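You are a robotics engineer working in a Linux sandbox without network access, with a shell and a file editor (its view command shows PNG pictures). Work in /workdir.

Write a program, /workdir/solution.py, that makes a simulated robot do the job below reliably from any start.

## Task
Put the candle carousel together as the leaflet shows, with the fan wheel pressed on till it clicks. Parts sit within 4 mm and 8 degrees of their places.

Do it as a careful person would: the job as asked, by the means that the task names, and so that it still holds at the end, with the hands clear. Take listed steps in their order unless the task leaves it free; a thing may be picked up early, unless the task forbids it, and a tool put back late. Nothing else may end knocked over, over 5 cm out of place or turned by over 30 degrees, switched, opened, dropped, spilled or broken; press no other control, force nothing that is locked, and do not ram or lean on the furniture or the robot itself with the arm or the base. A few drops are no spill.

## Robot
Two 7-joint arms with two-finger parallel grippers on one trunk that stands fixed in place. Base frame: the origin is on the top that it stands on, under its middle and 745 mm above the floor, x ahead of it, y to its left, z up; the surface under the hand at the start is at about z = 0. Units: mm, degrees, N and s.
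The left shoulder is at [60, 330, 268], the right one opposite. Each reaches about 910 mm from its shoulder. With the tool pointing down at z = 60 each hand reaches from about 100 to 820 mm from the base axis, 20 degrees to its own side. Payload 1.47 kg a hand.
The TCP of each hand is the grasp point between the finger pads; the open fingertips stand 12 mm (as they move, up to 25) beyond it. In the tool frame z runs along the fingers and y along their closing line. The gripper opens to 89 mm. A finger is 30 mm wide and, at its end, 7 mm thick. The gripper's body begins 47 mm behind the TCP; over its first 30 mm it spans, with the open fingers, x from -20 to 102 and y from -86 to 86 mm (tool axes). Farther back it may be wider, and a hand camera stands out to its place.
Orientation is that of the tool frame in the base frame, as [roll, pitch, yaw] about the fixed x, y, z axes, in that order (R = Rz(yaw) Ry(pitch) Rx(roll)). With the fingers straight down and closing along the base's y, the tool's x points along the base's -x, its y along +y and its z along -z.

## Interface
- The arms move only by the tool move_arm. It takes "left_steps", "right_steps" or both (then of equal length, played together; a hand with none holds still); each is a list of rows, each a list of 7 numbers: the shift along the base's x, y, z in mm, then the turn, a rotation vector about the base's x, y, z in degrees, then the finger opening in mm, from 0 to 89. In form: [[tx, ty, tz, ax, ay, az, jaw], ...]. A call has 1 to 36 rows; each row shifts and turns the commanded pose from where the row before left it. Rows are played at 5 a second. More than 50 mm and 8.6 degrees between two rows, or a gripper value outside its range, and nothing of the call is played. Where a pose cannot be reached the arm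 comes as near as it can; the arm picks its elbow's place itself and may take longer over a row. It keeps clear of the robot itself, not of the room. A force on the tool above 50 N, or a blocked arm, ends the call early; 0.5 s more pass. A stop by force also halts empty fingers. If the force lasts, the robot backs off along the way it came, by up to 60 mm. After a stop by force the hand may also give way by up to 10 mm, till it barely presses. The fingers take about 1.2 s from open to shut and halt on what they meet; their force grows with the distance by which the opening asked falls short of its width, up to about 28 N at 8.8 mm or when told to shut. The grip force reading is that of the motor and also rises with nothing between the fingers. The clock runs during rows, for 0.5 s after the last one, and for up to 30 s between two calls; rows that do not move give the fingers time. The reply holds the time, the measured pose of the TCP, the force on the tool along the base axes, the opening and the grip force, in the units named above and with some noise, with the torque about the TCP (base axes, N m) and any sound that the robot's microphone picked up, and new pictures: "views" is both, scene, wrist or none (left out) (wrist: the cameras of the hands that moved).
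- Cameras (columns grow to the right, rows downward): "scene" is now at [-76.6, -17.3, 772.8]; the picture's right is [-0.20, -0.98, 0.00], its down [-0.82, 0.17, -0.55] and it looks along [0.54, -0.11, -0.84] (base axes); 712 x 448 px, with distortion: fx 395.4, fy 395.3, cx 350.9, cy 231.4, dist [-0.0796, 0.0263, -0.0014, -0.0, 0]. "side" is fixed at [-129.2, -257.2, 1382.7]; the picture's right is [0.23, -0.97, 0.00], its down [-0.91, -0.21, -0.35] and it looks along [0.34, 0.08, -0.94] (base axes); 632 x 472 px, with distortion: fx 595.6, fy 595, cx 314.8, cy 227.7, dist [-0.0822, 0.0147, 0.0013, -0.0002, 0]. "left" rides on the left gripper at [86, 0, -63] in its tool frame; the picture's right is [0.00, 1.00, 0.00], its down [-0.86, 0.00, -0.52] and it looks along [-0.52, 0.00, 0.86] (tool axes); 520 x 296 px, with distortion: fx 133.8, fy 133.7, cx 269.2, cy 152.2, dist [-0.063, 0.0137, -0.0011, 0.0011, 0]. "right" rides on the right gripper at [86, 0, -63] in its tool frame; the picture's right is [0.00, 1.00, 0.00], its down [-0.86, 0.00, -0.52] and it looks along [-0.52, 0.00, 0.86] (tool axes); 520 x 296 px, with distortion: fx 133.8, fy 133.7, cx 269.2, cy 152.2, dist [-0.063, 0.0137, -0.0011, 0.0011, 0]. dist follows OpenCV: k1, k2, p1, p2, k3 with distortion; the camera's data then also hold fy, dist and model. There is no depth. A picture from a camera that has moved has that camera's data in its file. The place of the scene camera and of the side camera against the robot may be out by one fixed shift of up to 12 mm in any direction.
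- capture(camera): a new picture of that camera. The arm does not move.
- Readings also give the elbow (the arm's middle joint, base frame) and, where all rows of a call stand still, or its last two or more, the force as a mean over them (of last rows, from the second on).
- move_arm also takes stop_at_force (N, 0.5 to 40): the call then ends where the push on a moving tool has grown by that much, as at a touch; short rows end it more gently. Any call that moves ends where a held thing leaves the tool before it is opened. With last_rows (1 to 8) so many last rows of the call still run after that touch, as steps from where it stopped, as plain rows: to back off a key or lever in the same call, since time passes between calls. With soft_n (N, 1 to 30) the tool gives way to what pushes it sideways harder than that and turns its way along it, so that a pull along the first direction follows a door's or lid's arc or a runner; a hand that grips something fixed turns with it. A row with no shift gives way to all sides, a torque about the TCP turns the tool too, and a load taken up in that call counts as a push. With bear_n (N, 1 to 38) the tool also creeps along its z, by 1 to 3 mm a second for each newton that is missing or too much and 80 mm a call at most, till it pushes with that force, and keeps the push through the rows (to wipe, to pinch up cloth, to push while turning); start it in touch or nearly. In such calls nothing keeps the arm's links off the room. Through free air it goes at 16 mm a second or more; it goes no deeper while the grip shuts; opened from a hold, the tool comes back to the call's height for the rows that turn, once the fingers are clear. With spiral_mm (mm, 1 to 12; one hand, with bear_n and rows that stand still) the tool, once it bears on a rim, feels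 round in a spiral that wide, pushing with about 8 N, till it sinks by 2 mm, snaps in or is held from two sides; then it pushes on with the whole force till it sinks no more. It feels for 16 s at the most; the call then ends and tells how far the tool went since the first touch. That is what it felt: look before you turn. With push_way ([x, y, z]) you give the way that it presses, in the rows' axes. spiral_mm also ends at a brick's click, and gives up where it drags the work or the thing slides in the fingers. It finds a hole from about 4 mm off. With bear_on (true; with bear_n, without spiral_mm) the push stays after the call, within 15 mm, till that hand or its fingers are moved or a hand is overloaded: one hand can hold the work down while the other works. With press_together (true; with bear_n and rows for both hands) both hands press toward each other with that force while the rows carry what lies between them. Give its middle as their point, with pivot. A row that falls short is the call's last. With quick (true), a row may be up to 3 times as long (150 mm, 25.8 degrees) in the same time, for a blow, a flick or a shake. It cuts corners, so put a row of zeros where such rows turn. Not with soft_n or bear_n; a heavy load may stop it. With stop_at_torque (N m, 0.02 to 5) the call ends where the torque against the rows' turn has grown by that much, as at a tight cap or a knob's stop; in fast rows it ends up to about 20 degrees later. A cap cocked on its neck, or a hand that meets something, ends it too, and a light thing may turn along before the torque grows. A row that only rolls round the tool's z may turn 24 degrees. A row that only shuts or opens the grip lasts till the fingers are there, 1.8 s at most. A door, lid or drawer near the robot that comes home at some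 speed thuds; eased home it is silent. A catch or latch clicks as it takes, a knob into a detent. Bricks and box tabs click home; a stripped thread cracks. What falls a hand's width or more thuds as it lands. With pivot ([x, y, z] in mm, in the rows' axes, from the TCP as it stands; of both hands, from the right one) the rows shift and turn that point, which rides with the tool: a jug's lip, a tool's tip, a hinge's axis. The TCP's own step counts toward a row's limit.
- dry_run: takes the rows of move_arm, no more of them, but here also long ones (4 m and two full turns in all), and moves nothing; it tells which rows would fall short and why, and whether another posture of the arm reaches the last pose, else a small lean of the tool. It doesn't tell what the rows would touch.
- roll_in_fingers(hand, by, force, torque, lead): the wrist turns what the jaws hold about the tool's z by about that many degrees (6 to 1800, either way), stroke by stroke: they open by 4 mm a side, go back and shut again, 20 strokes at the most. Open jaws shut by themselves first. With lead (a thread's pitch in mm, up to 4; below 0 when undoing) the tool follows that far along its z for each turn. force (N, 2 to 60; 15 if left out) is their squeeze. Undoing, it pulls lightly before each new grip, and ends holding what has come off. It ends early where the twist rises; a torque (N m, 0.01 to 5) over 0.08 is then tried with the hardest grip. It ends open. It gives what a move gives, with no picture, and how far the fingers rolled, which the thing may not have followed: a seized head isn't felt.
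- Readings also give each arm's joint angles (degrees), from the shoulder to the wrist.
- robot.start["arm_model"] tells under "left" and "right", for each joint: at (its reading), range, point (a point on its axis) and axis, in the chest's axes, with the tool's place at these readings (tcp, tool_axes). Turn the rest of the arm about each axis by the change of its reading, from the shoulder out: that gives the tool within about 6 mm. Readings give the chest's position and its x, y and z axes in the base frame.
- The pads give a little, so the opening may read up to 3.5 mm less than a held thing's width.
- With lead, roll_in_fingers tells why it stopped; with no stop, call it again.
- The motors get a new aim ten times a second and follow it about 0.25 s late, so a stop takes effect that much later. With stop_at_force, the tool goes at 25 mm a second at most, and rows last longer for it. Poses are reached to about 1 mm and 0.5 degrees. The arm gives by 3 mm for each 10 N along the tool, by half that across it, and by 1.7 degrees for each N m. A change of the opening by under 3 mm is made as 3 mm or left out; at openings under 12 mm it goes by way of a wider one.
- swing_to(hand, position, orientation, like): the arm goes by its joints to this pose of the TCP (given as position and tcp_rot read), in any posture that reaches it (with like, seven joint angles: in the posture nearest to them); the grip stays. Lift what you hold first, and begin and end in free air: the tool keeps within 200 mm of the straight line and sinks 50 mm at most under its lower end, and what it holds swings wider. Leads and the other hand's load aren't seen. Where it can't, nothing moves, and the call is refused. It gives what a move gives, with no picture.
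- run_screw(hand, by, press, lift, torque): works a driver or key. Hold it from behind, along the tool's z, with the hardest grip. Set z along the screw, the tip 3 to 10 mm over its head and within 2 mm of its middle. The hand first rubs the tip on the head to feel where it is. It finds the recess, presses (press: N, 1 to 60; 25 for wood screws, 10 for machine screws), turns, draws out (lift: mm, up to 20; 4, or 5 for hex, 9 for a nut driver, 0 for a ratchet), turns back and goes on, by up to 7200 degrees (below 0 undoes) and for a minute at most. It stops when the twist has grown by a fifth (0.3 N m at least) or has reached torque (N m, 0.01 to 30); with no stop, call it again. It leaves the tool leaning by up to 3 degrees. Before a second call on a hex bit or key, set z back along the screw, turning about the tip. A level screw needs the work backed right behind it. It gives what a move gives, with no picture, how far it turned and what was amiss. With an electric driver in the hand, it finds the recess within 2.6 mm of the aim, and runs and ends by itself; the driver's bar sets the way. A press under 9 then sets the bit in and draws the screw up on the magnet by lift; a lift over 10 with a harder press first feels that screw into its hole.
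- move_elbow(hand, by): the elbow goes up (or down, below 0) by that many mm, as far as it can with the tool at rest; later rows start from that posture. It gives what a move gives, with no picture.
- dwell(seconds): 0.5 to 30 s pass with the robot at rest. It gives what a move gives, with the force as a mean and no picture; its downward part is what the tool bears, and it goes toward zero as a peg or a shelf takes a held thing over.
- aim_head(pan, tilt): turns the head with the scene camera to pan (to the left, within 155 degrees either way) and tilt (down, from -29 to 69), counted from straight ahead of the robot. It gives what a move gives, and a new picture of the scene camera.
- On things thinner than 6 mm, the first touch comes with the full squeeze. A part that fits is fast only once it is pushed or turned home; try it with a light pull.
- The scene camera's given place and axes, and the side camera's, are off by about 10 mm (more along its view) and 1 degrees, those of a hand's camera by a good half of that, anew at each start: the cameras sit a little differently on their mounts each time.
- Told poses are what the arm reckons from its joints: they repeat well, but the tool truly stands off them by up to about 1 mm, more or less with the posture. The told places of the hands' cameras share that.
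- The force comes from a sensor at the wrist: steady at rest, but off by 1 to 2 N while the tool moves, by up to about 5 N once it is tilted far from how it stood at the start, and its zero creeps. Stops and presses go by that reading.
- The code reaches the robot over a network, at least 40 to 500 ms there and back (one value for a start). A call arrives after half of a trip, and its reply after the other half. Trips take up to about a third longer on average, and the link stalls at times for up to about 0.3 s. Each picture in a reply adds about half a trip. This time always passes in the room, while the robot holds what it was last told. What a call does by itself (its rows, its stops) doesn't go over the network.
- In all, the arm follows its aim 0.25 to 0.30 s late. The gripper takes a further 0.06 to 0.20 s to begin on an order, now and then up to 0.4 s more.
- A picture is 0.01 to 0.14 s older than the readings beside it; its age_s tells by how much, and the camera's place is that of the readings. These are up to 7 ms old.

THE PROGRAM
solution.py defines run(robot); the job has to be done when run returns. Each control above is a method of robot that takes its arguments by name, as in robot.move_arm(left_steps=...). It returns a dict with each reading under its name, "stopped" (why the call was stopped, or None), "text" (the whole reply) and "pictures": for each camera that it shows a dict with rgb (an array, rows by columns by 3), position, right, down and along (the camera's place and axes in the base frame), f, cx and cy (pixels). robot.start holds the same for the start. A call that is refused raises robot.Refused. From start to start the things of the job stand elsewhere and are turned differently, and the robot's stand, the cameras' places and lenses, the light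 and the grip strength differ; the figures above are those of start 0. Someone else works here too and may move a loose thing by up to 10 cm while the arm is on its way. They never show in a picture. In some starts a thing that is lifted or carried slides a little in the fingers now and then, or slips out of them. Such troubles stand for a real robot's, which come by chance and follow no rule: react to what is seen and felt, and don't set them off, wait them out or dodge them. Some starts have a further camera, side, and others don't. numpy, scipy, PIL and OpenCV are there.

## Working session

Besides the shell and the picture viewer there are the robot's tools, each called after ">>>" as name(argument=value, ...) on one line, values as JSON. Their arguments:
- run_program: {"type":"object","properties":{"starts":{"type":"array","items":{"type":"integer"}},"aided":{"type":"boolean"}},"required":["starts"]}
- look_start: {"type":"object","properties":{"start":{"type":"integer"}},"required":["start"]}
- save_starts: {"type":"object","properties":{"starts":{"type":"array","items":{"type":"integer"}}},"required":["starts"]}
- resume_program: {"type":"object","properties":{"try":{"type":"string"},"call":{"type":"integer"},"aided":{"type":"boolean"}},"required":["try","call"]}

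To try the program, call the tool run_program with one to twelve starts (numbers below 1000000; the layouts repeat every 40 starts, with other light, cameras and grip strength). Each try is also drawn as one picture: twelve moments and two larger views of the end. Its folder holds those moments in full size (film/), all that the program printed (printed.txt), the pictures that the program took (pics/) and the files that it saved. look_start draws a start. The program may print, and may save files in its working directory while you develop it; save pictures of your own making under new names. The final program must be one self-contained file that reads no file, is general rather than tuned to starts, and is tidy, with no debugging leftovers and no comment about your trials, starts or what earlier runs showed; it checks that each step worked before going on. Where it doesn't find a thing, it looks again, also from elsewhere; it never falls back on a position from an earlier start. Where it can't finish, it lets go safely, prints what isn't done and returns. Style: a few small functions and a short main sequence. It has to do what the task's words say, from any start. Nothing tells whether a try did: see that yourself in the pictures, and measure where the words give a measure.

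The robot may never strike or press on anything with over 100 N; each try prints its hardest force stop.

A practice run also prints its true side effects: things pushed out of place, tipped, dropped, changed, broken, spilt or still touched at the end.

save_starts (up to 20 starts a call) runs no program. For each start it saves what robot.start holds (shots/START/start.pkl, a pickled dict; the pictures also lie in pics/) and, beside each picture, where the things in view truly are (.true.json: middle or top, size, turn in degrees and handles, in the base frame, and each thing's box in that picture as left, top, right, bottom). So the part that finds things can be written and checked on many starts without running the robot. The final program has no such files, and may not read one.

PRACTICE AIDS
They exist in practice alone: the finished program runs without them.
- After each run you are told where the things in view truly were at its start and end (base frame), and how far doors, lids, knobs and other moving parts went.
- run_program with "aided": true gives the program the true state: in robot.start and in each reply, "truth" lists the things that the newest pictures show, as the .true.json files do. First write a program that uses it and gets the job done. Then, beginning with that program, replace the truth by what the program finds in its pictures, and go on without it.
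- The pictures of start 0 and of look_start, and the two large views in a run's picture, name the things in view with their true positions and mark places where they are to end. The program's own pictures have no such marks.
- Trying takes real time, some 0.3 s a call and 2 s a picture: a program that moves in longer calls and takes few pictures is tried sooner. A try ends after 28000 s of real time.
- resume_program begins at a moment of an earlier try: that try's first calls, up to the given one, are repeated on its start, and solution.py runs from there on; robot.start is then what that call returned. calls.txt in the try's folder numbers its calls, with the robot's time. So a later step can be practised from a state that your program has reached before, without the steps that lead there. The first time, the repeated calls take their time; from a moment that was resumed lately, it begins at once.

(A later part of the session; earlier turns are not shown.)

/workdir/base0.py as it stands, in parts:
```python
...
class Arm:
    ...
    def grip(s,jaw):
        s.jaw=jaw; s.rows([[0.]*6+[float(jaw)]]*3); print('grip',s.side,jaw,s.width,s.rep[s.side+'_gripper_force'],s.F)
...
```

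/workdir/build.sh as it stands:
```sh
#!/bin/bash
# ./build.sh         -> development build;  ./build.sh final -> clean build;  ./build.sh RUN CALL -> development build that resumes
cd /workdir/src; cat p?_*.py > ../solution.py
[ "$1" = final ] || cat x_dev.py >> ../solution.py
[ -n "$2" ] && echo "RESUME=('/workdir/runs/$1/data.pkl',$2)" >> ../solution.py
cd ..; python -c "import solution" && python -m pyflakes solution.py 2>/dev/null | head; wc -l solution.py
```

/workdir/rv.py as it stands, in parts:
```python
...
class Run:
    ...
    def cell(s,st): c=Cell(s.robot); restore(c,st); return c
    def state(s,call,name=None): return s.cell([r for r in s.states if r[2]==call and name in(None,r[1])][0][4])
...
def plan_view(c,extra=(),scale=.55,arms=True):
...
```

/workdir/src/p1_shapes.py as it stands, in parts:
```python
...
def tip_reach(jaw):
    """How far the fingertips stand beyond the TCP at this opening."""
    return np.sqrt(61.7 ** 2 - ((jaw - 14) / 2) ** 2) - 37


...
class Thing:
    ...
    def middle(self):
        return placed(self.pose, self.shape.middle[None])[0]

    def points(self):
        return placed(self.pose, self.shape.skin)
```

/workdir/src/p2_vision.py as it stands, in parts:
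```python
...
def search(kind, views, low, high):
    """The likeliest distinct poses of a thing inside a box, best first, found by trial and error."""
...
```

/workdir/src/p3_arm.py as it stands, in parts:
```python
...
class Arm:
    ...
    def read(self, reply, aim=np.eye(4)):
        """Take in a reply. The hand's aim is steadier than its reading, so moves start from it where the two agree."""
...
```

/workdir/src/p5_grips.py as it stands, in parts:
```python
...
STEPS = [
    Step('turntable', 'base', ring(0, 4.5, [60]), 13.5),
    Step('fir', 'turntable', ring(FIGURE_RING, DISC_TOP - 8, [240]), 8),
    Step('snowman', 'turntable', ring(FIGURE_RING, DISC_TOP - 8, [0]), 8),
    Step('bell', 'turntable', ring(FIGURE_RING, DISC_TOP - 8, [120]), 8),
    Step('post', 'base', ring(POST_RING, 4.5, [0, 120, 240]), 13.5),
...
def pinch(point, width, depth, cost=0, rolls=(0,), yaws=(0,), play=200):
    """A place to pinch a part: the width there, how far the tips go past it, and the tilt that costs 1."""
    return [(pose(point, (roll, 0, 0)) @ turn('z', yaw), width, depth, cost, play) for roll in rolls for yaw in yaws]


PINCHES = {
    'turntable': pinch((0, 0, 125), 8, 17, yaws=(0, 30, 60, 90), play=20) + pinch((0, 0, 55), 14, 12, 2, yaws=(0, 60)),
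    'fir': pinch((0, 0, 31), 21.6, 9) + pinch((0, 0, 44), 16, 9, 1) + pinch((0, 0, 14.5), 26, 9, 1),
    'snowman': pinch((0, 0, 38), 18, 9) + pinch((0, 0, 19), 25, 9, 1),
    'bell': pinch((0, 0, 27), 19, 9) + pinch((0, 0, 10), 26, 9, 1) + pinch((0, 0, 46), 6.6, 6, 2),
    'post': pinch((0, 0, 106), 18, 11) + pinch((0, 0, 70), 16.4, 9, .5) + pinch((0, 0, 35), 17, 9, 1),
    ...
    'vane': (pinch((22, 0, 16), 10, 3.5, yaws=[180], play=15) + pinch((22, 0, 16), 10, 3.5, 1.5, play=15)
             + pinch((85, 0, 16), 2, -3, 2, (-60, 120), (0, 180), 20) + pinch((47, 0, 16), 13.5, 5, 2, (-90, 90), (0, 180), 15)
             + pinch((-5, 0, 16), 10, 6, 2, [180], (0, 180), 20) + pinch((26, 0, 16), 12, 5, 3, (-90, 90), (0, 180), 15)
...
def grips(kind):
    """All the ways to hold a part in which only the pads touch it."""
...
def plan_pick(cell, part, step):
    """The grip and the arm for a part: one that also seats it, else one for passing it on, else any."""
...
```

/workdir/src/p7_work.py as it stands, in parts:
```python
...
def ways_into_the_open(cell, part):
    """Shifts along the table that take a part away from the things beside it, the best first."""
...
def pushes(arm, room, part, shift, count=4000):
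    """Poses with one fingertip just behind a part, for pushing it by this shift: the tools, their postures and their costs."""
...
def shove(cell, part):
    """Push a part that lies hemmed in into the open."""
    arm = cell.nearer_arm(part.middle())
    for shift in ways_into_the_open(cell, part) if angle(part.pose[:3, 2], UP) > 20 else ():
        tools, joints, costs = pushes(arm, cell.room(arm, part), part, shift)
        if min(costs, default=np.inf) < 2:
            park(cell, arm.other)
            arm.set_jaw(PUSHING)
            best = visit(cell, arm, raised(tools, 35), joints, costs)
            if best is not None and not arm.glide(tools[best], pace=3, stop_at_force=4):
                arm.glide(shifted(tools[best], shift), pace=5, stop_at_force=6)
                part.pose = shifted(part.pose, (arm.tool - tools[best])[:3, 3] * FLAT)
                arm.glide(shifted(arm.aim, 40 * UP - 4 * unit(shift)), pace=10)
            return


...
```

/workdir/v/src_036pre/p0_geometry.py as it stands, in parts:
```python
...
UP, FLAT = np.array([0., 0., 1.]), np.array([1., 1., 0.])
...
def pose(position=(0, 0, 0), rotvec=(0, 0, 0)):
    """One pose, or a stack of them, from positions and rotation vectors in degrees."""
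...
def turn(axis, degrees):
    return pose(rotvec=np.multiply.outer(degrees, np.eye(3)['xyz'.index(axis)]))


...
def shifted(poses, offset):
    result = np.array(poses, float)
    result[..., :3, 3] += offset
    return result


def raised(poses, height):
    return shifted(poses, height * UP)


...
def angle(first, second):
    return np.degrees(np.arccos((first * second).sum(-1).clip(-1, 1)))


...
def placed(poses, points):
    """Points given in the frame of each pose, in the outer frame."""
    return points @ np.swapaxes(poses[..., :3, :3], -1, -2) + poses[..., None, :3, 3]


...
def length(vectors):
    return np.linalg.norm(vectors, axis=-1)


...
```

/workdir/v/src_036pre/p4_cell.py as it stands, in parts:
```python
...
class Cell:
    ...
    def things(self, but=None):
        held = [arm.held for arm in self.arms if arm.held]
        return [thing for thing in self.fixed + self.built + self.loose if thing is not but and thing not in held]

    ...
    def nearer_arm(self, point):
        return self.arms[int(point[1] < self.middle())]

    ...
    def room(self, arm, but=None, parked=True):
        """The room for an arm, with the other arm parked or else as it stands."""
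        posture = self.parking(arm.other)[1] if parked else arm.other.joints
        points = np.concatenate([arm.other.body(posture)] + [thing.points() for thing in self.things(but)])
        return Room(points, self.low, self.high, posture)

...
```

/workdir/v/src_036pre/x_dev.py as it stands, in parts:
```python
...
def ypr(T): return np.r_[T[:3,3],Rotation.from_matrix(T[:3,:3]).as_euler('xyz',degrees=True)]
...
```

```bash
cd /workdir; python - <<'EOF'
import glob,re,collections
D=collections.Counter(); S=[]
for f in sorted(sum((glob.glob(f'runs/{r}_start*/trace.txt') for r in('025','029','030','031','035','036')),[])):
    w=None;plan=None;pc=None
    for l in open(f):
        m=re.search(r'plan_pick (\w+)\[(.*?)\] s\S+ \w+ -> cost (\S+) w(\d+) tip\[(.*?)\] z\[(.*?)\] lean (\d+)',l)
        if m: plan=m; pc=None; continue
        if plan and ' hold ' in l and pc is None: pc=int(l.split()[0]); D[plan[1],plan[4]]+=1; hl=l.strip()[-60:]
        if 'stopped' in l and 'left the tool' in l: S.append((f[5:20],plan[1],plan[4],plan[5],'lean',plan[7],'calls after',int(l.split()[0])-(pc or 0),hl))
print(sorted(D.items()))
for s in S: print(*s)
EOF
```

```text
[(('bell', '19'), 48), (('bell', '26'), 6), (('bell', '7'), 4), (('candle', '14'), 177), (('crown', '24'), 60), (('finial', '16'), 7), (('finial', '17'), 58), (('fir', '16'), 3), (('fir', '22'), 50), (('fir', '26'), 8), (('post', '16'), 1), (('post', '18'), 173), (('snowman', '18'), 55), (('snowman', '25'), 5), (('turntable', '8'), 60), (('vane', '10'), 175), (('vane', '12'), 8), (('vane', '14'), 38), (('vane', '15'), 1), (('vane', '2'), 151), (('vane', '22'), 11), (('wheel', '60'), 58)]
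025_start10/tra vane 22 -15.   3.  11. lean 4 calls after 591 .2 -0.4 -0.   0.  -0.   0. ] TRUTH [-0.4 -0.2  1.2] tilt 0/0
025_start10/tra vane 2 84.5 -2.6 14.5 lean 34 calls after 1   0.  -0.6 11.9 -0.2 -1.9] TRUTH [ 0.1  0.2 -0. ] tilt 84/88
025_start4/trac vane 10 22.   0.  12.5 lean 3 calls after 4 [-0.1 -0.   0.  -0.1  0.1 -0.2] TRUTH [0.2 0.9 1.3] tilt 3/3
025_start4/trac vane 10 22.   0.  14.5 lean 27 calls after 2 1  -0.5 -12.1   0.2   0.4] TRUTH [-0.9 -0.1  1.2] tilt 27/27
025_start7/trac vane 10 22.   0.  12.5 lean 0 calls after 2 530  732       hold R w10.0 [-0.   0.  -0.   0.  -0.  -0.1]
025_start7/trac vane 2 84.  -2.4 14.6 lean 39 calls after 1 1152       hold R w1.6 [ -0.7  -1.1  -0.4 -11.2  -0.2  -4.4]
025_start8/trac snowman 18 -4.5 -0.  30.2 lean 30 calls after 1 0.1  -0.3 -22.4  -0.1 -38.9] TRUTH [-0.9  0.9  1.9] tilt 1/0
029_start14/tra finial 17  6.7 -0.  32.  lean 4 calls after 4 765 1152       hold L w17.3 [ 0.7  0.1 -0.  67.5 -0.1 -0.2]
029_start15/tra vane 2 85.  -2.6 14.5 lean 45 calls after 2  -0.1 -0.1 -0.   0.3 -0.3] TRUTH [-0.4 -1.5  0. ] tilt 73/75
029_start17/tra vane 22 -10.    3.7  11.  lean 4 calls after 756 1.7 -1.3 -0.7 23.8 -0.7 -3.8] TRUTH [1.8 3.6 2.3] tilt 10/17
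029_start17/tra vane 22 -10.   5.  11. lean 3 calls after 839  -0.5 -0.3  0.1 -0.3  0.7] TRUTH [-0.2 -0.9  0.1] tilt 90/92
029_start17/tra vane 22 -10.   1.  11. lean 3 calls after 912  -0.5 -0.3  0.1 -0.3  0.7] TRUTH [-0.2 -0.9  0.1] tilt 90/92
029_start17/tra vane 22 -15.    3.7  11.  lean 4 calls after 930  -0.5 -0.3  0.1 -0.3  0.7] TRUTH [-0.2 -0.9  0.1] tilt 90/92
029_start21/tra vane 22 -10.   5.  11. lean 3 calls after 619 [-0.2 -0.5 -0.1  0.  -0.   0.1] TRUTH [0.2 0.5 0.8] tilt 0/0
029_start21/tra vane 2 85.  -2.6 14.5 lean 19 calls after 1   -0.9 -24.1   0.1   0.5] TRUTH [ 1.5 -1.7 -3. ] tilt 98/102
029_start21/tra vane 22 -10.   5.  11. lean 5 calls after 784  0.1 -1.3 24.   0.3 -0.4] TRUTH [-1.6  1.2 -2.5] tilt 99/103
029_start21/tra vane 22 -15.    3.7  11.  lean 4 calls after 863  -0.5 -0.6 12.   0.1 -0.3] TRUTH [ 0.  -0.3  0.4] tilt 79/88
029_start5/trac vane 22 -10.    3.7  11.  lean 5 calls after 619 .2 -0.1 -0.   0.  -0.   0.6] TRUTH [ 0.4 -0.4  1.7] tilt 0/0
029_start5/trac vane 22 -10.    3.7  11.  lean 4 calls after 761 2  -0.8 -11.7  -0.4  -2.5] TRUTH [ 1.3 -0.1  0.6] tilt 87/91
029_start5/trac vane 22 -15.    3.7  11.  lean 4 calls after 799 2  -0.8 -11.7  -0.4  -2.5] TRUTH [ 1.3 -0.1  0.6] tilt 87/91
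029_start5/trac vane 22 -15.    3.7  11.  lean 4 calls after 855 2  -0.8 -11.7  -0.4  -2.5] TRUTH [ 1.3 -0.1  0.6] tilt 87/91
030_start69/tra vane 2 85.  -2.6 14.5 lean 30 calls after 4   0.5 -0.3 12.  -0.2  0.3] TRUTH [ 0.5  1.  -0.9] tilt 86/90
030_start72/tra turntable 8   0.  -0. 108. lean 0 calls after 3 0.    0.    0.2  -0.  120.1] TRUTH [ 0.6  0.  -0.8] tilt 0/0
030_start72/tra crown 24 40.  -0.  -6.7 lean 0 calls after 1 383  704       hold L w24.1 [-0.5 -0.2 -0.   0.  -0.1  0. ]
031_start73/tra vane 2 78.  -8.7 11.  lean 46 calls after 1 1.1  1.5 22.3  0.8 -8.8] TRUTH [-1.7  7.2  3.4] tilt 167/162
031_start77/tra vane 2 84.5 -2.6 14.5 lean 47 calls after 5 0.8 -0.   0.3  0.1 -0.4  0.4] TRUTH [0.3 0.  0.2] tilt 73/75
031_start77/tra vane 2 84.5 -2.6 14.5 lean 47 calls after 5 0.8 -0.   0.3  0.1 -0.4  0.4] TRUTH [0.3 0.  0.2] tilt 73/75
031_start77/tra vane 2 84.5 -2.6 14.5 lean 47 calls after 5 0.8 -0.   0.3  0.1 -0.4  0.4] TRUTH [0.3 0.  0.2] tilt 73/75
031_start77/tra vane 2 84.5 -2.6 14.5 lean 47 calls after 5 0.8 -0.   0.3  0.1 -0.4  0.4] TRUTH [0.3 0.  0.2] tilt 73/75
031_start77/tra vane 2 84.5 -2.6 14.5 lean 47 calls after 5 0.8 -0.   0.3  0.1 -0.4  0.4] TRUTH [0.3 0.  0.2] tilt 73/75
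031_start79/tra vane 2 83.1 -4.8 13.2 lean 52 calls after 2  -0.1  0.   0.2  0.3  0.3] TRUTH [ 0.1  0.6 -0.3] tilt 75/77
031_start79/tra vane 2 84.5 -2.6 14.5 lean 24 calls after 1 -0.1 -1.2 23.6  0.2 -4.6] TRUTH [ 1.4  1.2 -1.5] tilt 97/100
035_start123/tr crown 24 40.   0.  -6.7 lean 0 calls after 1     hold L w23.9 [ -20.4   11.7   -0.4    0.2   -0.1 -120.1]
035_start93/tra vane 2 79.6 -1.8 15.  lean 24 calls after 2  0.4 -1.  23.7  0.1 -4.1] TRUTH [ 0.7  0.1 -2.1] tilt 97/100
036_start200/tr vane 2 87.2 -3.2 14.1 lean 33 calls after 2  823       hold R w1.5 [ -2.4  -0.4  -0.1 -21.   -0.3  11.7]
036_start200/tr vane 2 85.  -2.6 14.5 lean 43 calls after 2 695  916       hold R w1.5 [-0.6  0.1 -0.1 -0.   0.1  0. ]
036_start200/tr vane 2 86.  -2.4 14.6 lean 45 calls after 5 720  951       hold R w1.5 [-0.9 -2.3  2.4  0.  -0.  -0. ]
```

```bash
cd /workdir; python - <<'EOF'
import glob,re,collections
D=collections.defaultdict(collections.Counter)
for f in sorted(sum((glob.glob(f'runs/{r}_start*/trace.txt') for r in('030','031','035','036')),[])):
    plan=None; ev=[]
    def flush():
        if plan: D[plan[1],plan[4],'end' if plan[1]=='vane' and float(plan[5].split()[0])<5 else ''][' > '.join(ev)]+=1
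    for l in open(f):
        m=re.search(r'plan_pick (\w+)\[(.*?)\] s\S+ \w+ -> cost (\S+) w(\d+) tip\[(.*?)\] z\[(.*?)\] lean (\d+)',l)
        if m: flush(); plan=m; ev=[]; continue
        if re.search(r'^\s*\d+\s+\d+\s+hand_over',l): ev.append('ho')
        if re.search(r'^\s*\d+\s+\d+\s+put_down',l): ev.append('pd')
        m=re.search(r'!! mount (.*)',l)
        if m and 'no room to grip' not in m[1]: ev.append(m[1][:28])
    flush()
for k,v in sorted(D.items()):
    print(k,sum(v.values()))
    for e,n in v.most_common(): print('     ',n,e)
EOF
```

```text
('bell', '19', '') 35
      34 
      1 the bell is not where it was
('bell', '26', '') 3
      3 ho
('bell', '7', '') 4
      4 
('candle', '14', '') 125
      125 
('crown', '24', '') 44
      41 
      2 the crown slipped out
      1 the fingers missed the crown
('finial', '16', '') 4
      3 ho
      1 the finial is not where it w
('finial', '17', '') 39
      36 
      3 ho > pd > the other hand cannot take t
('fir', '16', '') 2
      2 
('fir', '22', '') 33
      33 
('fir', '26', '') 7
      7 ho
('post', '16', '') 1
      1 ho
('post', '18', '') 122
      122 
('snowman', '18', '') 40
      39 
      1 ho > pd > the other hand cannot take t
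('snowman', '25', '') 2
      2 ho
('turntable', '8', '') 42
      40 
      1 the turntable slipped out
      1 the left hand was held up: s
('vane', '10', '') 114
      110 
      2 the vane is upside down > ho > pd > the other hand cannot take t
      1 the fingers missed the vane:
      1 ho > pd > the other hand cannot take t
('vane', '10', 'end') 14
      11 ho
      3 ho > the vane is not where it was > ho > pd > the other hand cannot take t
('vane', '12', '') 5
      5 ho > pd > the other hand cannot take t
('vane', '14', '') 38
      32 ho
      3 ho > no free way for the left han > ho
      2 ho > pd > the other hand cannot take t
      1 ho > the vane is not where it was > ho
('vane', '2', '') 98
      83 ho
      5 ho > the vane slipped out
      3 the vane slipped out
      2 ho > no free way for the left han > ho
      1 ho > the left hand did not get to > ho
      1 ho > the left hand was held up: s > ho > the vane slipped out
      1 ho > the vane slipped out > there is no room to look at  > there is no room to look at 
      1 ho > ho > pd > the other hand cannot take t
      1 ho > the vane is not where it was > ho
('wheel', '24', '') 1
      1 the fingers missed the wheel
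('wheel', '60', '') 41
      41 
```

```bash
cd /workdir; export OMP_NUM_THREADS=1; cat fake.py; cat > a32.py <<'EOF'
from rv import *
import glob,re,sys,time
names=[d[5:] for d in sorted(glob.glob('runs/036_start*'))]
full=list(PINCHES['vane']); step=[s for s in STEPS if s.kind=='vane'][0]
for n in names:
    R=Run(n); tr=open(f'runs/{n}/trace.txt').read()
    for m in re.finditer(r'^\s*(\d+) .*plan_pick vane\[(.*?)\] s\S+ \w+ -> cost (\S+) w(\d+) ',tr,re.M):
        if m[4]!='2': continue
        c=R.state(int(m[1]),'pick_up'); p=np.array(m[2].split(),float)
        part=min(c.loose,key=lambda t:length(t.pose[:3,3]-p[:3]))
        PINCHES['vane']=[x for x in full if x[1]!=2]; grips.cache_clear() if not globals().get('done') else 0; done=1
        try: ch,arm=plan_pick(c,part,step); out='%.1f w%.0f tip%s lean %.0f'%(ch.cost,ch.grip.width,placed(ch.grip.tool,np.array([[0,0,tip_reach(ch.grip.width)]]))[0].round(),angle((ch.frame@ch.grip.tool)[:3,2],-UP))
        except Trouble as e: out='none'
        print(n,m[1],p.round(),'blade',m[3],'| other',out,flush=True)
EOF
timeout 560 python a32.py
```

```text
# offline planning helpers
import pickle,time,sys,os
exec(''.join(open('/workdir/src/'+f).read() for f in sorted(os.listdir('/workdir/src')) if f[0]=='p'))
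np.set_printoptions(suppress=True,precision=1,linewidth=170)
def ypr(T): return np.r_[T[:3,3],Rotation.from_matrix(T[:3,:3]).as_euler('xyz',degrees=True)]
def tilt(T): return np.degrees(np.arccos(np.clip(T[2,2],-1,1)))
class Fake:
    class Refused(Exception): pass
    def __init__(s,n): s.start=pickle.load(open(f'/workdir/shots/{n}/start.pkl','rb'))
def fake_cell(n):
    things,table=pickle.load(open(f'/workdir/v/th{n}.pkl','rb')); c=Cell(Fake(n)); things=[Thing(t.kind,t.pose,t.sure) for t in things]
    c.table=table; c.set_walls(*table.max(0)[:2],table[:,1].min())
    c.fixed=[t for t in things if t.kind in('robot','rack','tray','leaflet','stand')]; c.built=[t for t in things if t.kind=='base']; c.loose=[t for t in things if t.kind in KIT]
    return c
def gdesc(g):
    z=g.tool[:3,2]; tip=placed(g.tool,np.array([[0,0,tip_reach(g.width)]]))[0]
    return 'c%.1f w%.0f tip%s z%s x%s'%(g.cost,g.width,tip.round().astype(int),z.round(1),g.tool[:3,0].round(1))
class Kin(Fake):
    """teleporting robot"""
    def __init__(s,n):
        super().__init__(n); s.st=dict(s.start); s.arms={k:Arm(s,k) for k in('left','right')}; s.calls=0; s.arms['left'].wall=2000; s.arms['right'].wall=-2000
    def put(s,side,q,w=None):
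        a=s.arms[side]; T=a.chain(q[None])[0][0]; s.calls+=1
        s.st.update({side+'_position':T[:3,3],side+'_tcp_rot':Rotation.from_matrix(T[:3,:3]).as_euler('xyz',degrees=True),side+'_joint angles':q,'stopped':None})
        if w is not None: s.st[side+'_gripper_width']=w
        a.read(s.st); return dict(s.st)
    def move_arm(s,**k):
        side='left' if 'left_steps' in k else 'right'; a=s.arms[side]; T=a.tool; q=a.joints
        for r in k[side+'_steps']: T=nudged(T,np.array(r[:6])); q=a.follow(T[None],q[None],4)[0][0]
        return s.put(side,q,r[6])
    def swing_to(s,hand,position,orientation,like): return s.put(hand,np.array(like))
036_start200 615 [ 221. -396.    3.  -75.   -4. -117.] blade 11.1 | other 10.6 w14 tip[56.  4. 16.] lean 11
036_start200 634 [ 562. -417.    4.  -77.   -4.  -36.] blade 6.0 | other 6.5 w14 tip[56.  5. 16.] lean 14
036_start200 686 [ 378. -482.    4.  -77.   -4.  -81.] blade 7.4 | other 9.8 w14 tip[56.  4. 16.] lean 6
036_start200 711 [ 144. -426.    3.  -77.   -3. -118.] blade 7.8 | other 8.6 w14 tip[41.  1. 16.] lean 27
036_start201 654 [ 158. -446.    2.  -76.   -5.  -84.] blade 6.3 | other 9.5 w14 tip[50.  5. 16.] lean 15
036_start201 763 [ 536. -500.    6.  -78.   -2.    4.] blade 5.8 | other 8.6 w14 tip[57.  5. 16.] lean 12
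036_start201 813 [ 448. -551.    5.  -83.   -4.  -35.] blade 7.0 | other 8.9 w14 tip[56.  5. 16.] lean 10
036_start202 698 [ 199. -390.    7.  -92.   -6.  -78.] blade 6.8 | other 8.7 w14 tip[52.  5. 16.] lean 15
036_start202 797 [ 346. -481.    4.  -77.   -4. -132.] blade 8.7 | other 10.5 w14 tip[57.  5. 16.] lean 4
036_start202 853 [ 392. -512.    3.  -77.   -4.  -24.] blade 10.0 | other 10.2 w14 tip[56.  4. 16.] lean 14
036_start203 703 [ 584. -490.    4.  -78.   -4.   78.] blade 7.9 | other 7.2 w14 tip[56.  5. 16.] lean 14
036_start203 755 [154. 115.   4. -75.  -3.  92.] blade 5.9 | other 7.4 w14 tip[57.  4. 16.] lean 16
036_start204 489 [ 228. -296.    3.  -77.   -4.   80.] blade 5.6 | other 6.2 w14 tip[52.  4. 16.] lean 13
036_start205 628 [ 172. -500.    3.  -75.   -5.   76.] blade 6.5 | other 7.7 w14 tip[52.  5. 16.] lean 16
036_start205 682 [ 524. -543.    6.  -75.   -2.   60.] blade 7.8 | other 9.3 w14 tip[56.  4. 16.] lean 8
036_start205 732 [ 186. -542.    4.  -78.   -4.  -47.] blade 7.3 | other 8.1 w14 tip[56.  5. 16.] lean 13
036_start206 560 [ 239. -483.    4.  -75.   -4.  108.] blade 6.4 | other 7.5 w14 tip[57.  5. 16.] lean 15
036_start206 614 [ 579. -324.    3.  -77.   -4.  -40.] blade 5.7 | other 6.9 w14 tip[51.  5. 16.] lean 14
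036_start206 666 [ 500. -508.    4.  -78.   -4.  174.] blade 7.6 | other 9.1 w14 tip[57.  5. 16.] lean 13
036_start206 724 [ 626. -459.    3.  -76.   -4. -164.] blade 8.7 | other 9.5 w14 tip[56.  4. 16.] lean 6
036_start207 695 [ 285. -536.    3.  -75.   -4.  -74.] blade 6.4 | other 10.8 w14 tip[57.  4. 16.] lean 15
036_start207 746 [ 508. -527.    4.  -77.   -4.  -29.] blade 6.6 | other 8.8 w14 tip[56.  4. 16.] lean 14
036_start208 628 [ 564. -410.    4.  -78.   -4. -115.] blade 8.1 | other 10.0 w14 tip[56.  5. 16.] lean 6
036_start208 682 [ 354. -530.    4.  -77.   -4. -113.] blade 7.1 | other 10.2 w14 tip[56.  4. 16.] lean 6
036_start209 633 [ 131. -507.    3.  -76.   -4.   79.] blade 8.9 | other 6.2 w14 tip[53.  3. 16.] lean 24
036_start209 682 [ 296. -480.    3.  -76.   -3. -118.] blade 8.3 | other 9.4 w14 tip[56.  7. 16.] lean 7
```

```bash
cd /workdir; for f in a25 a26 a27 a29 a30; do echo "== $f"; cat $f.py | cut -c1-260; done
```

```text
== a25
from rv import *
r=Run('031_start83'); c=r.state(99,'mount'); a=c.arms[0]
print(c.low,c.high,c.table); print(a.joints); sp=a.spine(a.joints[None])[0]; print(sp); print(a.chain(a.joints[None])[1][0]); print(c.room(a,parked=False).link_gap(a,a.joints[None]))
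print(a.chain(a.joints[None])[2][0].round(2))
== a26
from rv import *
import glob
Q=[];G=[]
for f in sorted(glob.glob('runs/0[23][901]_start*/data.pkl')):
    name=f.split('/')[1]
    if name[:3] not in('029','030','031'): continue
    r=Run(name); c=Cell(r.robot); sts=[(p[2],p[6]) for p in r.pics.values()]+[(s[2],s[4]) for s in r.states]
    st=sts[-1][1]; lo,hi=st['low'],st['high']
    for k,a in enumerate(c.arms):
        q=np.array([s['arms'][k]['joints'] for _,s in sts]); sp=a.spine(q); g=np.minimum(hi[1]-sp[...,1].max(1),sp[...,1].min(1)-lo[1])-60
        Q.append(q*[a.sign,1,a.sign,1,a.sign,1,a.sign]); G.append(g)
        if g.min()<15: i=g.argmin(); print(name,a.side,sts[i][0],g.min().round(),q[i],hi[1],lo[1])
Q=np.concatenate(Q); print(np.array(r.robot.start['arm_model']['left']['range']).T); print(np.percentile(Q,[0,.1,1,5,50,95,99,99.9,100],axis=0))
== a27
# how often can a part that lies near the carousel be gripped or shoved?
from rv import *
import sys
kind=sys.argv[1]; rng=np.random.default_rng(1); res=[]
REST={'vane':[((-76,-4.6),2.8),((170,0),23),((-76,-4.6),2.8)],'finial':[((0,0),0),((85,0),7)]}
for name in('031_start73','031_start77','031_start81','031_start75'):
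    r=Run(name); st=[s for s in r.states if s[1]=='mount'][-1]; c=r.cell(st[4]); c.loose=[]
    for a in c.arms: a.held=None
    w=c.part('wheel'); c.built=[t for t in c.built if t.kind not in('vane','finial')]; bare=list(c.built)
    vanes=[Thing('vane',s) for s in w.pose@STEPS[8].seats]; step=STEPS[8+(kind=='finial')]
    n=0
    while n<int(sys.argv[2]):
        (roll,pitch),z=REST[kind][rng.integers(len(REST[kind]))]
        T=pose((*(w.pose[:2,3]+rng.uniform(-190,190,2)),z))@turn('z',rng.uniform(0,360))@turn('y',pitch)@turn('x',roll); part=Thing(kind,T)
        c.built=bare+(vanes if kind=='finial' else [v for k,v in enumerate(vanes) if k!=n%6]); c.loose=[part]
        if length((part.middle()-w.pose[:3,3])[:2])>175: continue
        P=np.concatenate([t.points() for t in c.things(part) if t.kind in('base','rack','tray','leaflet','stand','robot')]); P=P[P[:,2]<30]
        if cKDTree(P[:,:2]).query(part.points()[:,:2])[0].min()<3.6: continue
        n+=1; t=time.time()
        def can():
            try: return plan_pick(c,part,step)[0].cost
            except Trouble: return None
        g=can(); sh=b=None
        if g is None:
            arm=c.nearer_arm(part.middle()); sh=any(min(pushes(arm,c.room(arm,part),part,s)[2],default=99)<2 for s in ways_into_the_open(c,part)) and roll!=0
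            c.built=bare; b=can()
        res.append((g is not None,bool(sh),b is not None))
        if g is None: print(name,(part.middle()-w.pose[:3,3])[:2],ypr(T)[3:],'shove',sh,'bare',b,'%.0fs'%(time.time()-t),flush=True)
res=np.array(res); print(len(res),'grip',res[:,0].sum(),'else shove',res[:,1].sum(),'bare grip',res[:,2].sum())
== a29
from rv import *
import glob,sys,re
rows=[]
for f in sorted(glob.glob(f'runs/{sys.argv[1]}_start*/data.pkl')):
    name=f.split('/')[1]; r=Run(name); c=r.cell(r.states[-1][4]); lo,hi=c.low,c.high; a=c.arms[0]
    q=np.array([x[4][0][0] for x in r.calls]); T=a.chain(q)[0]; g=hi[1]-a.spine(q)[...,1].max(1)-60
    idx=np.array([i for i in range(1,len(q)) if r.calls[i][2]=='move_arm' and 'left_steps' in r.calls[i][3] and r.calls[i][1]>6])
    pred=a.follow(T[idx],q[idx-1],12)[0]; gp=hi[1]-a.spine(pred)[...,1].max(1)-60
    for j,i in enumerate(idx):
        if apart(T[i],T[i-1])>5: rows.append((g[i]-gp[j],name,r.calls[i][1],q[i-1],q[i],pred[j],g[i-1],g[i],apart(T[i],T[i-1]),hi[1]))
rows.sort(key=lambda r:r[0])
def pr(x): print('%.0f'%x[0],x[1][9:],x[2],x[3].round().astype(int),x[4].round().astype(int),x[5].round().astype(int),'gap %.0f>%.0f move %.0f wall %.0f'%x[6:])
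for x in rows[:14]: pr(x)
print(len(rows))
for x in sorted(rows,key=lambda r:r[7])[:12]: pr(x)
== a30
import pickle,numpy as np
np.set_printoptions(suppress=True,precision=1,linewidth=170)
rows=[r for r in pickle.load(open('v/rows.pkl','rb')) if r[8]>15 and r[3]>20]
q0=np.array([r[4] for r in rows]); q1=np.array([r[5] for r in rows]); pr=np.array([r[6] for r in rows]); dev=np.array([r[0] for r in rows])
def tab(name,v,edges):
    print(name)
    for a,b in zip(edges,edges[1:]):
        m=(v>=a)&(v<b)
        if m.any(): print('  ',a,b,m.sum(),np.percentile(dev[m],[50,90,100]))
mx=lambda f:np.maximum(f(q0),f(pr))
tab('j7',mx(lambda q:abs(q[:,6])),[0,100,120,130,140,145,150,155,180])
tab('j4',mx(lambda q:q[:,3]),[0,140,150,160,165,170,173,182])
tab('j2',mx(lambda q:-q[:,1]),[-90,0,40,50,60,65,70,120])
tab('j6',mx(lambda q:-q[:,5]),[-140,-100,-60,-40,-30,-20,0])
for r in rows:
    if max(abs(r[4][6]),abs(r[6][6]))>146: print('%.0f'%r[0],r[1][9:],r[2][0],r[3],r[4].round(),r[5].round(),r[6].round(),'%.0f'%r[8])
```

```bash
cd /workdir; export OMP_NUM_THREADS=1; python - <<'EOF'
def sub(f,a,b):
    p='src/'+f; s=open(p).read(); assert s.count(a)==1,(f,a,s.count(a)); open(p,'w').write(s.replace(a,b))
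sub('p5_grips.py',"pinch((85, 0, 16), 2, -3, 2, (-60, 120)","pinch((85, 0, 16), 2, -3, 4, (-60, 120)")
sub('p7_work.py','''    """Push a part that lies hemmed in into the open."""
    arm = cell.nearer_arm(part.middle())
    for shift in ways_into_the_open(cell, part) if angle(part.pose[:3, 2], UP) > 20 else ():
''','''    """Push a part that is hemmed in into the open. One that stands upright is left alone at first."""
    arm = cell.nearer_arm(part.middle())
    if angle(part.pose[:3, 2], UP) < 20 and len(arm.setbacks) < 2:
        return
    for shift in ways_into_the_open(cell, part):
''')
EOF
cat > a33.py <<'EOF'
# idealised grip-or-shove loop for a part that rests anywhere
from rv import *
import sys
kind,count,radius=sys.argv[1],int(sys.argv[2]),float(sys.argv[3]); rng=np.random.default_rng(int(sys.argv[4])); res=[]
REST={'vane':[((-76,-4.6),2.8),((170,0),23),((-76,-4.6),2.8),((0,0),0),((-97,-4),6)],'finial':[((0,0),0),((85,0),7),((85,0),7)]}
for name in('036_start201','036_start203','036_start204','036_start209'):
    r=Run(name); st=[s for s in r.states if s[1]=='mount'][-1]; c=r.cell(st[4]); c.loose=[]
    for a in c.arms: a.held=None
    w=c.part('wheel'); c.built=[t for t in c.built if t.kind not in('vane','finial')]; bare=list(c.built)
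    vanes=[Thing('vane',s) for s in w.pose@STEPS[8].seats]; step=STEPS[8+(kind=='finial')]
    F=np.concatenate([t.points() for t in c.things() if t.kind in('base','rack','tray','leaflet','stand','robot')]); F=F[F[:,2]<40]; tree=cKDTree(F[:,:2]); full=cKDTree(F)
    n=0
    while n<count:
        (roll,pitch),z=REST[kind][rng.integers(len(REST[kind]))]
        T=pose((*(w.pose[:2,3]+rng.uniform(-radius,radius,2)),z))@turn('z',rng.uniform(0,360))@turn('y',pitch)@turn('x',roll); part=Thing(kind,T)
        c.built=bare+(vanes if kind=='finial' else [v for k,v in enumerate(vanes) if k!=n%6]); c.loose=[part]
        P=part.points()
        if length((part.middle()-w.pose[:3,3])[:2])>radius or P[:,0].min()<100 or (P>c.high).any() or (P<c.low).any(): continue
        d,i=tree.query(P[:,:2])
        if d.max()<3.6:
            top=max(F[j,2] for js in tree.query_ball_point(P[::9,:2],4) for j in js); tops=[F[js,2].max() for js in tree.query_ball_point(P[::9,:2],4)]
            if top-min(tops)>1 or length((part.middle()-w.pose[:3,3])[:2])<110: continue
            part.pose=raised(T,top)
        elif d.min()<3.6: continue
        n+=1; t=time.time(); log=[]; start=(part.middle()-w.pose[:3,3]).round(); ok=False
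        for it in range(6):
            try: log.append('grip %.0f'%plan_pick(c,part,step)[0].cost); ok=True; break
            except Trouble: pass
            arm=c.nearer_arm(part.middle())
            for s in ways_into_the_open(c,part):
                if min(pushes(arm,c.room(arm,part),part,s)[2],default=99)<2: part.pose=shifted(part.pose,s); log.append('shove %s'%s[:2].round()); break
            else: log.append('-')
            if log.count('-')>2: break
        res.append((len(log)==1,ok))
        if len(log)>1: print(name[4:],start,ypr(T)[3:].round(),log,'%.0fs'%(time.time()-t),flush=True)
res=np.array(res); print(len(res),'at once',res[:,0].sum(),'in the end',res[:,1].sum())
EOF
(timeout 570 python a33.py vane 12 450 1 > v/o1.txt 2>&1 &) ; timeout 570 python a33.py vane 7 175 2 > v/o2.txt 2>&1; sleep 5; cat v/o1.txt; echo; cat v/o2.txt
```

```text
start201 [ 303. -279. -168.] [170.   0. -54.] ['shove [ 10. -39.]', 'grip 9'] 4s
start203 [-162.  -38. -168.] [170.   0. 133.] ['shove [ 28. -29.]', 'grip 13'] 8s
start204 [ -62.  106. -168.] [-76.  -5.  30.] ['shove [-80.  -0.]', 'grip 11'] 12s
start209 [ 193.  266. -168.] [170.   0.  57.] ['shove [28. 28.]', 'grip 8'] 3s

start209 [ 142.   34. -168.] [ 170.    0. -102.] ['-', '-', '-'] 9s
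start209 [  34.  110. -168.] [-76.  -5. 156.] ['-', '-', 'shove [80. -0.]', 'grip 9'] 22s
start209 [ -93.  100. -168.] [-76.  -5.  23.] ['-', '-', '-'] 12s
start209 [-132.   90. -168.] [170.   0.  39.] ['shove [39. 10.]', '-', '-', '-'] 13s
start209 [-135. -103. -168.] [170.   0.  79.] ['-', '-', '-'] 11s
28 at once 23 in the end 24
```

```bash
cd /workdir; export OMP_NUM_THREADS=1; cat v/o1.txt | tail -2; cat > a34.py <<'EOF'
from rv import *
import sys
r=Run('036_start209'); st=[s for s in r.states if s[1]=='mount'][-1]; c=r.cell(st[4]); c.loose=[]
for a in c.arms: a.held=None
w=c.part('wheel'); c.built=[t for t in c.built if t.kind not in('vane','finial')]
c.built+=[Thing('vane',s) for s in w.pose@STEPS[8].seats]
cases=[((142,34),170,0,-102,23),((-93,100),-76,-5,23,2.8),((-132,90),170,0,39,23),((-135,-103),170,0,79,23)]
parts=[]
for xy,roll,pitch,yaw,z in cases:
    t=Thing('vane',pose((0,0,z))@turn('z',yaw)@turn('y',pitch)@turn('x',roll)); t.pose=shifted(t.pose,(np.r_[xy,0]+w.pose[:3,3]-t.middle())*FLAT); parts.append(t)
c.loose=parts; cv2.imwrite('v/m.png',plan_view(c,scale=.8,arms=False))
for part in parts:
    c.loose=[part]; arm=c.nearer_arm(part.middle()); ws=ways_into_the_open(c,part); print(part.middle(),len(ws),ws[:,:2].round().astype(int).tolist())
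    print([ (len(p[2]),int(np.isfinite(p[2]).sum()),round(min(p[2],default=99),1)) for p in (pushes(arm,c.room(arm,part),part,s) for s in ws)])
EOF
python a34.py
```

```text
start209 [-125.  377. -165.] [ 0.  0. 47.] ['shove [20. 35.]', 'grip 11'] 11s
48 at once 42 in the end 48
[423.2 -29.5  10.1] 0 []
[]
[188.2  36.5  10.1] 0 []
[]
[149.2  26.5  10.1] 6 [[39, 10], [40, 0], [35, 20], [28, 28], [39, -10], [77, 21]]
[(60, 0, np.float64(inf)), (87, 0, np.float64(inf)), (54, 0, np.float64(inf)), (36, 0, np.float64(inf)), (132, 6, np.float64(1.2)), (62, 0, np.float64(inf))]
[ 146.2 -166.5   10.1] 0 []
[]
```

View /workdir/v/m.png

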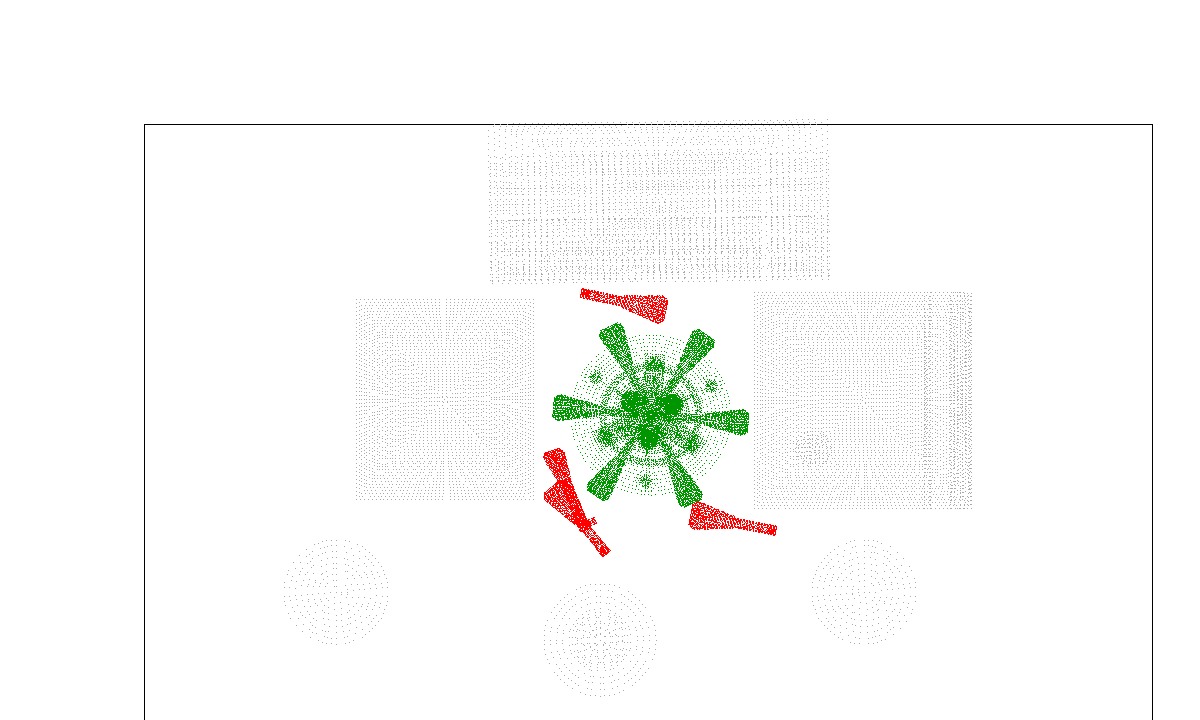

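```bash
cd /workdir; ./build.sh
```

```text
1874 solution.py
```

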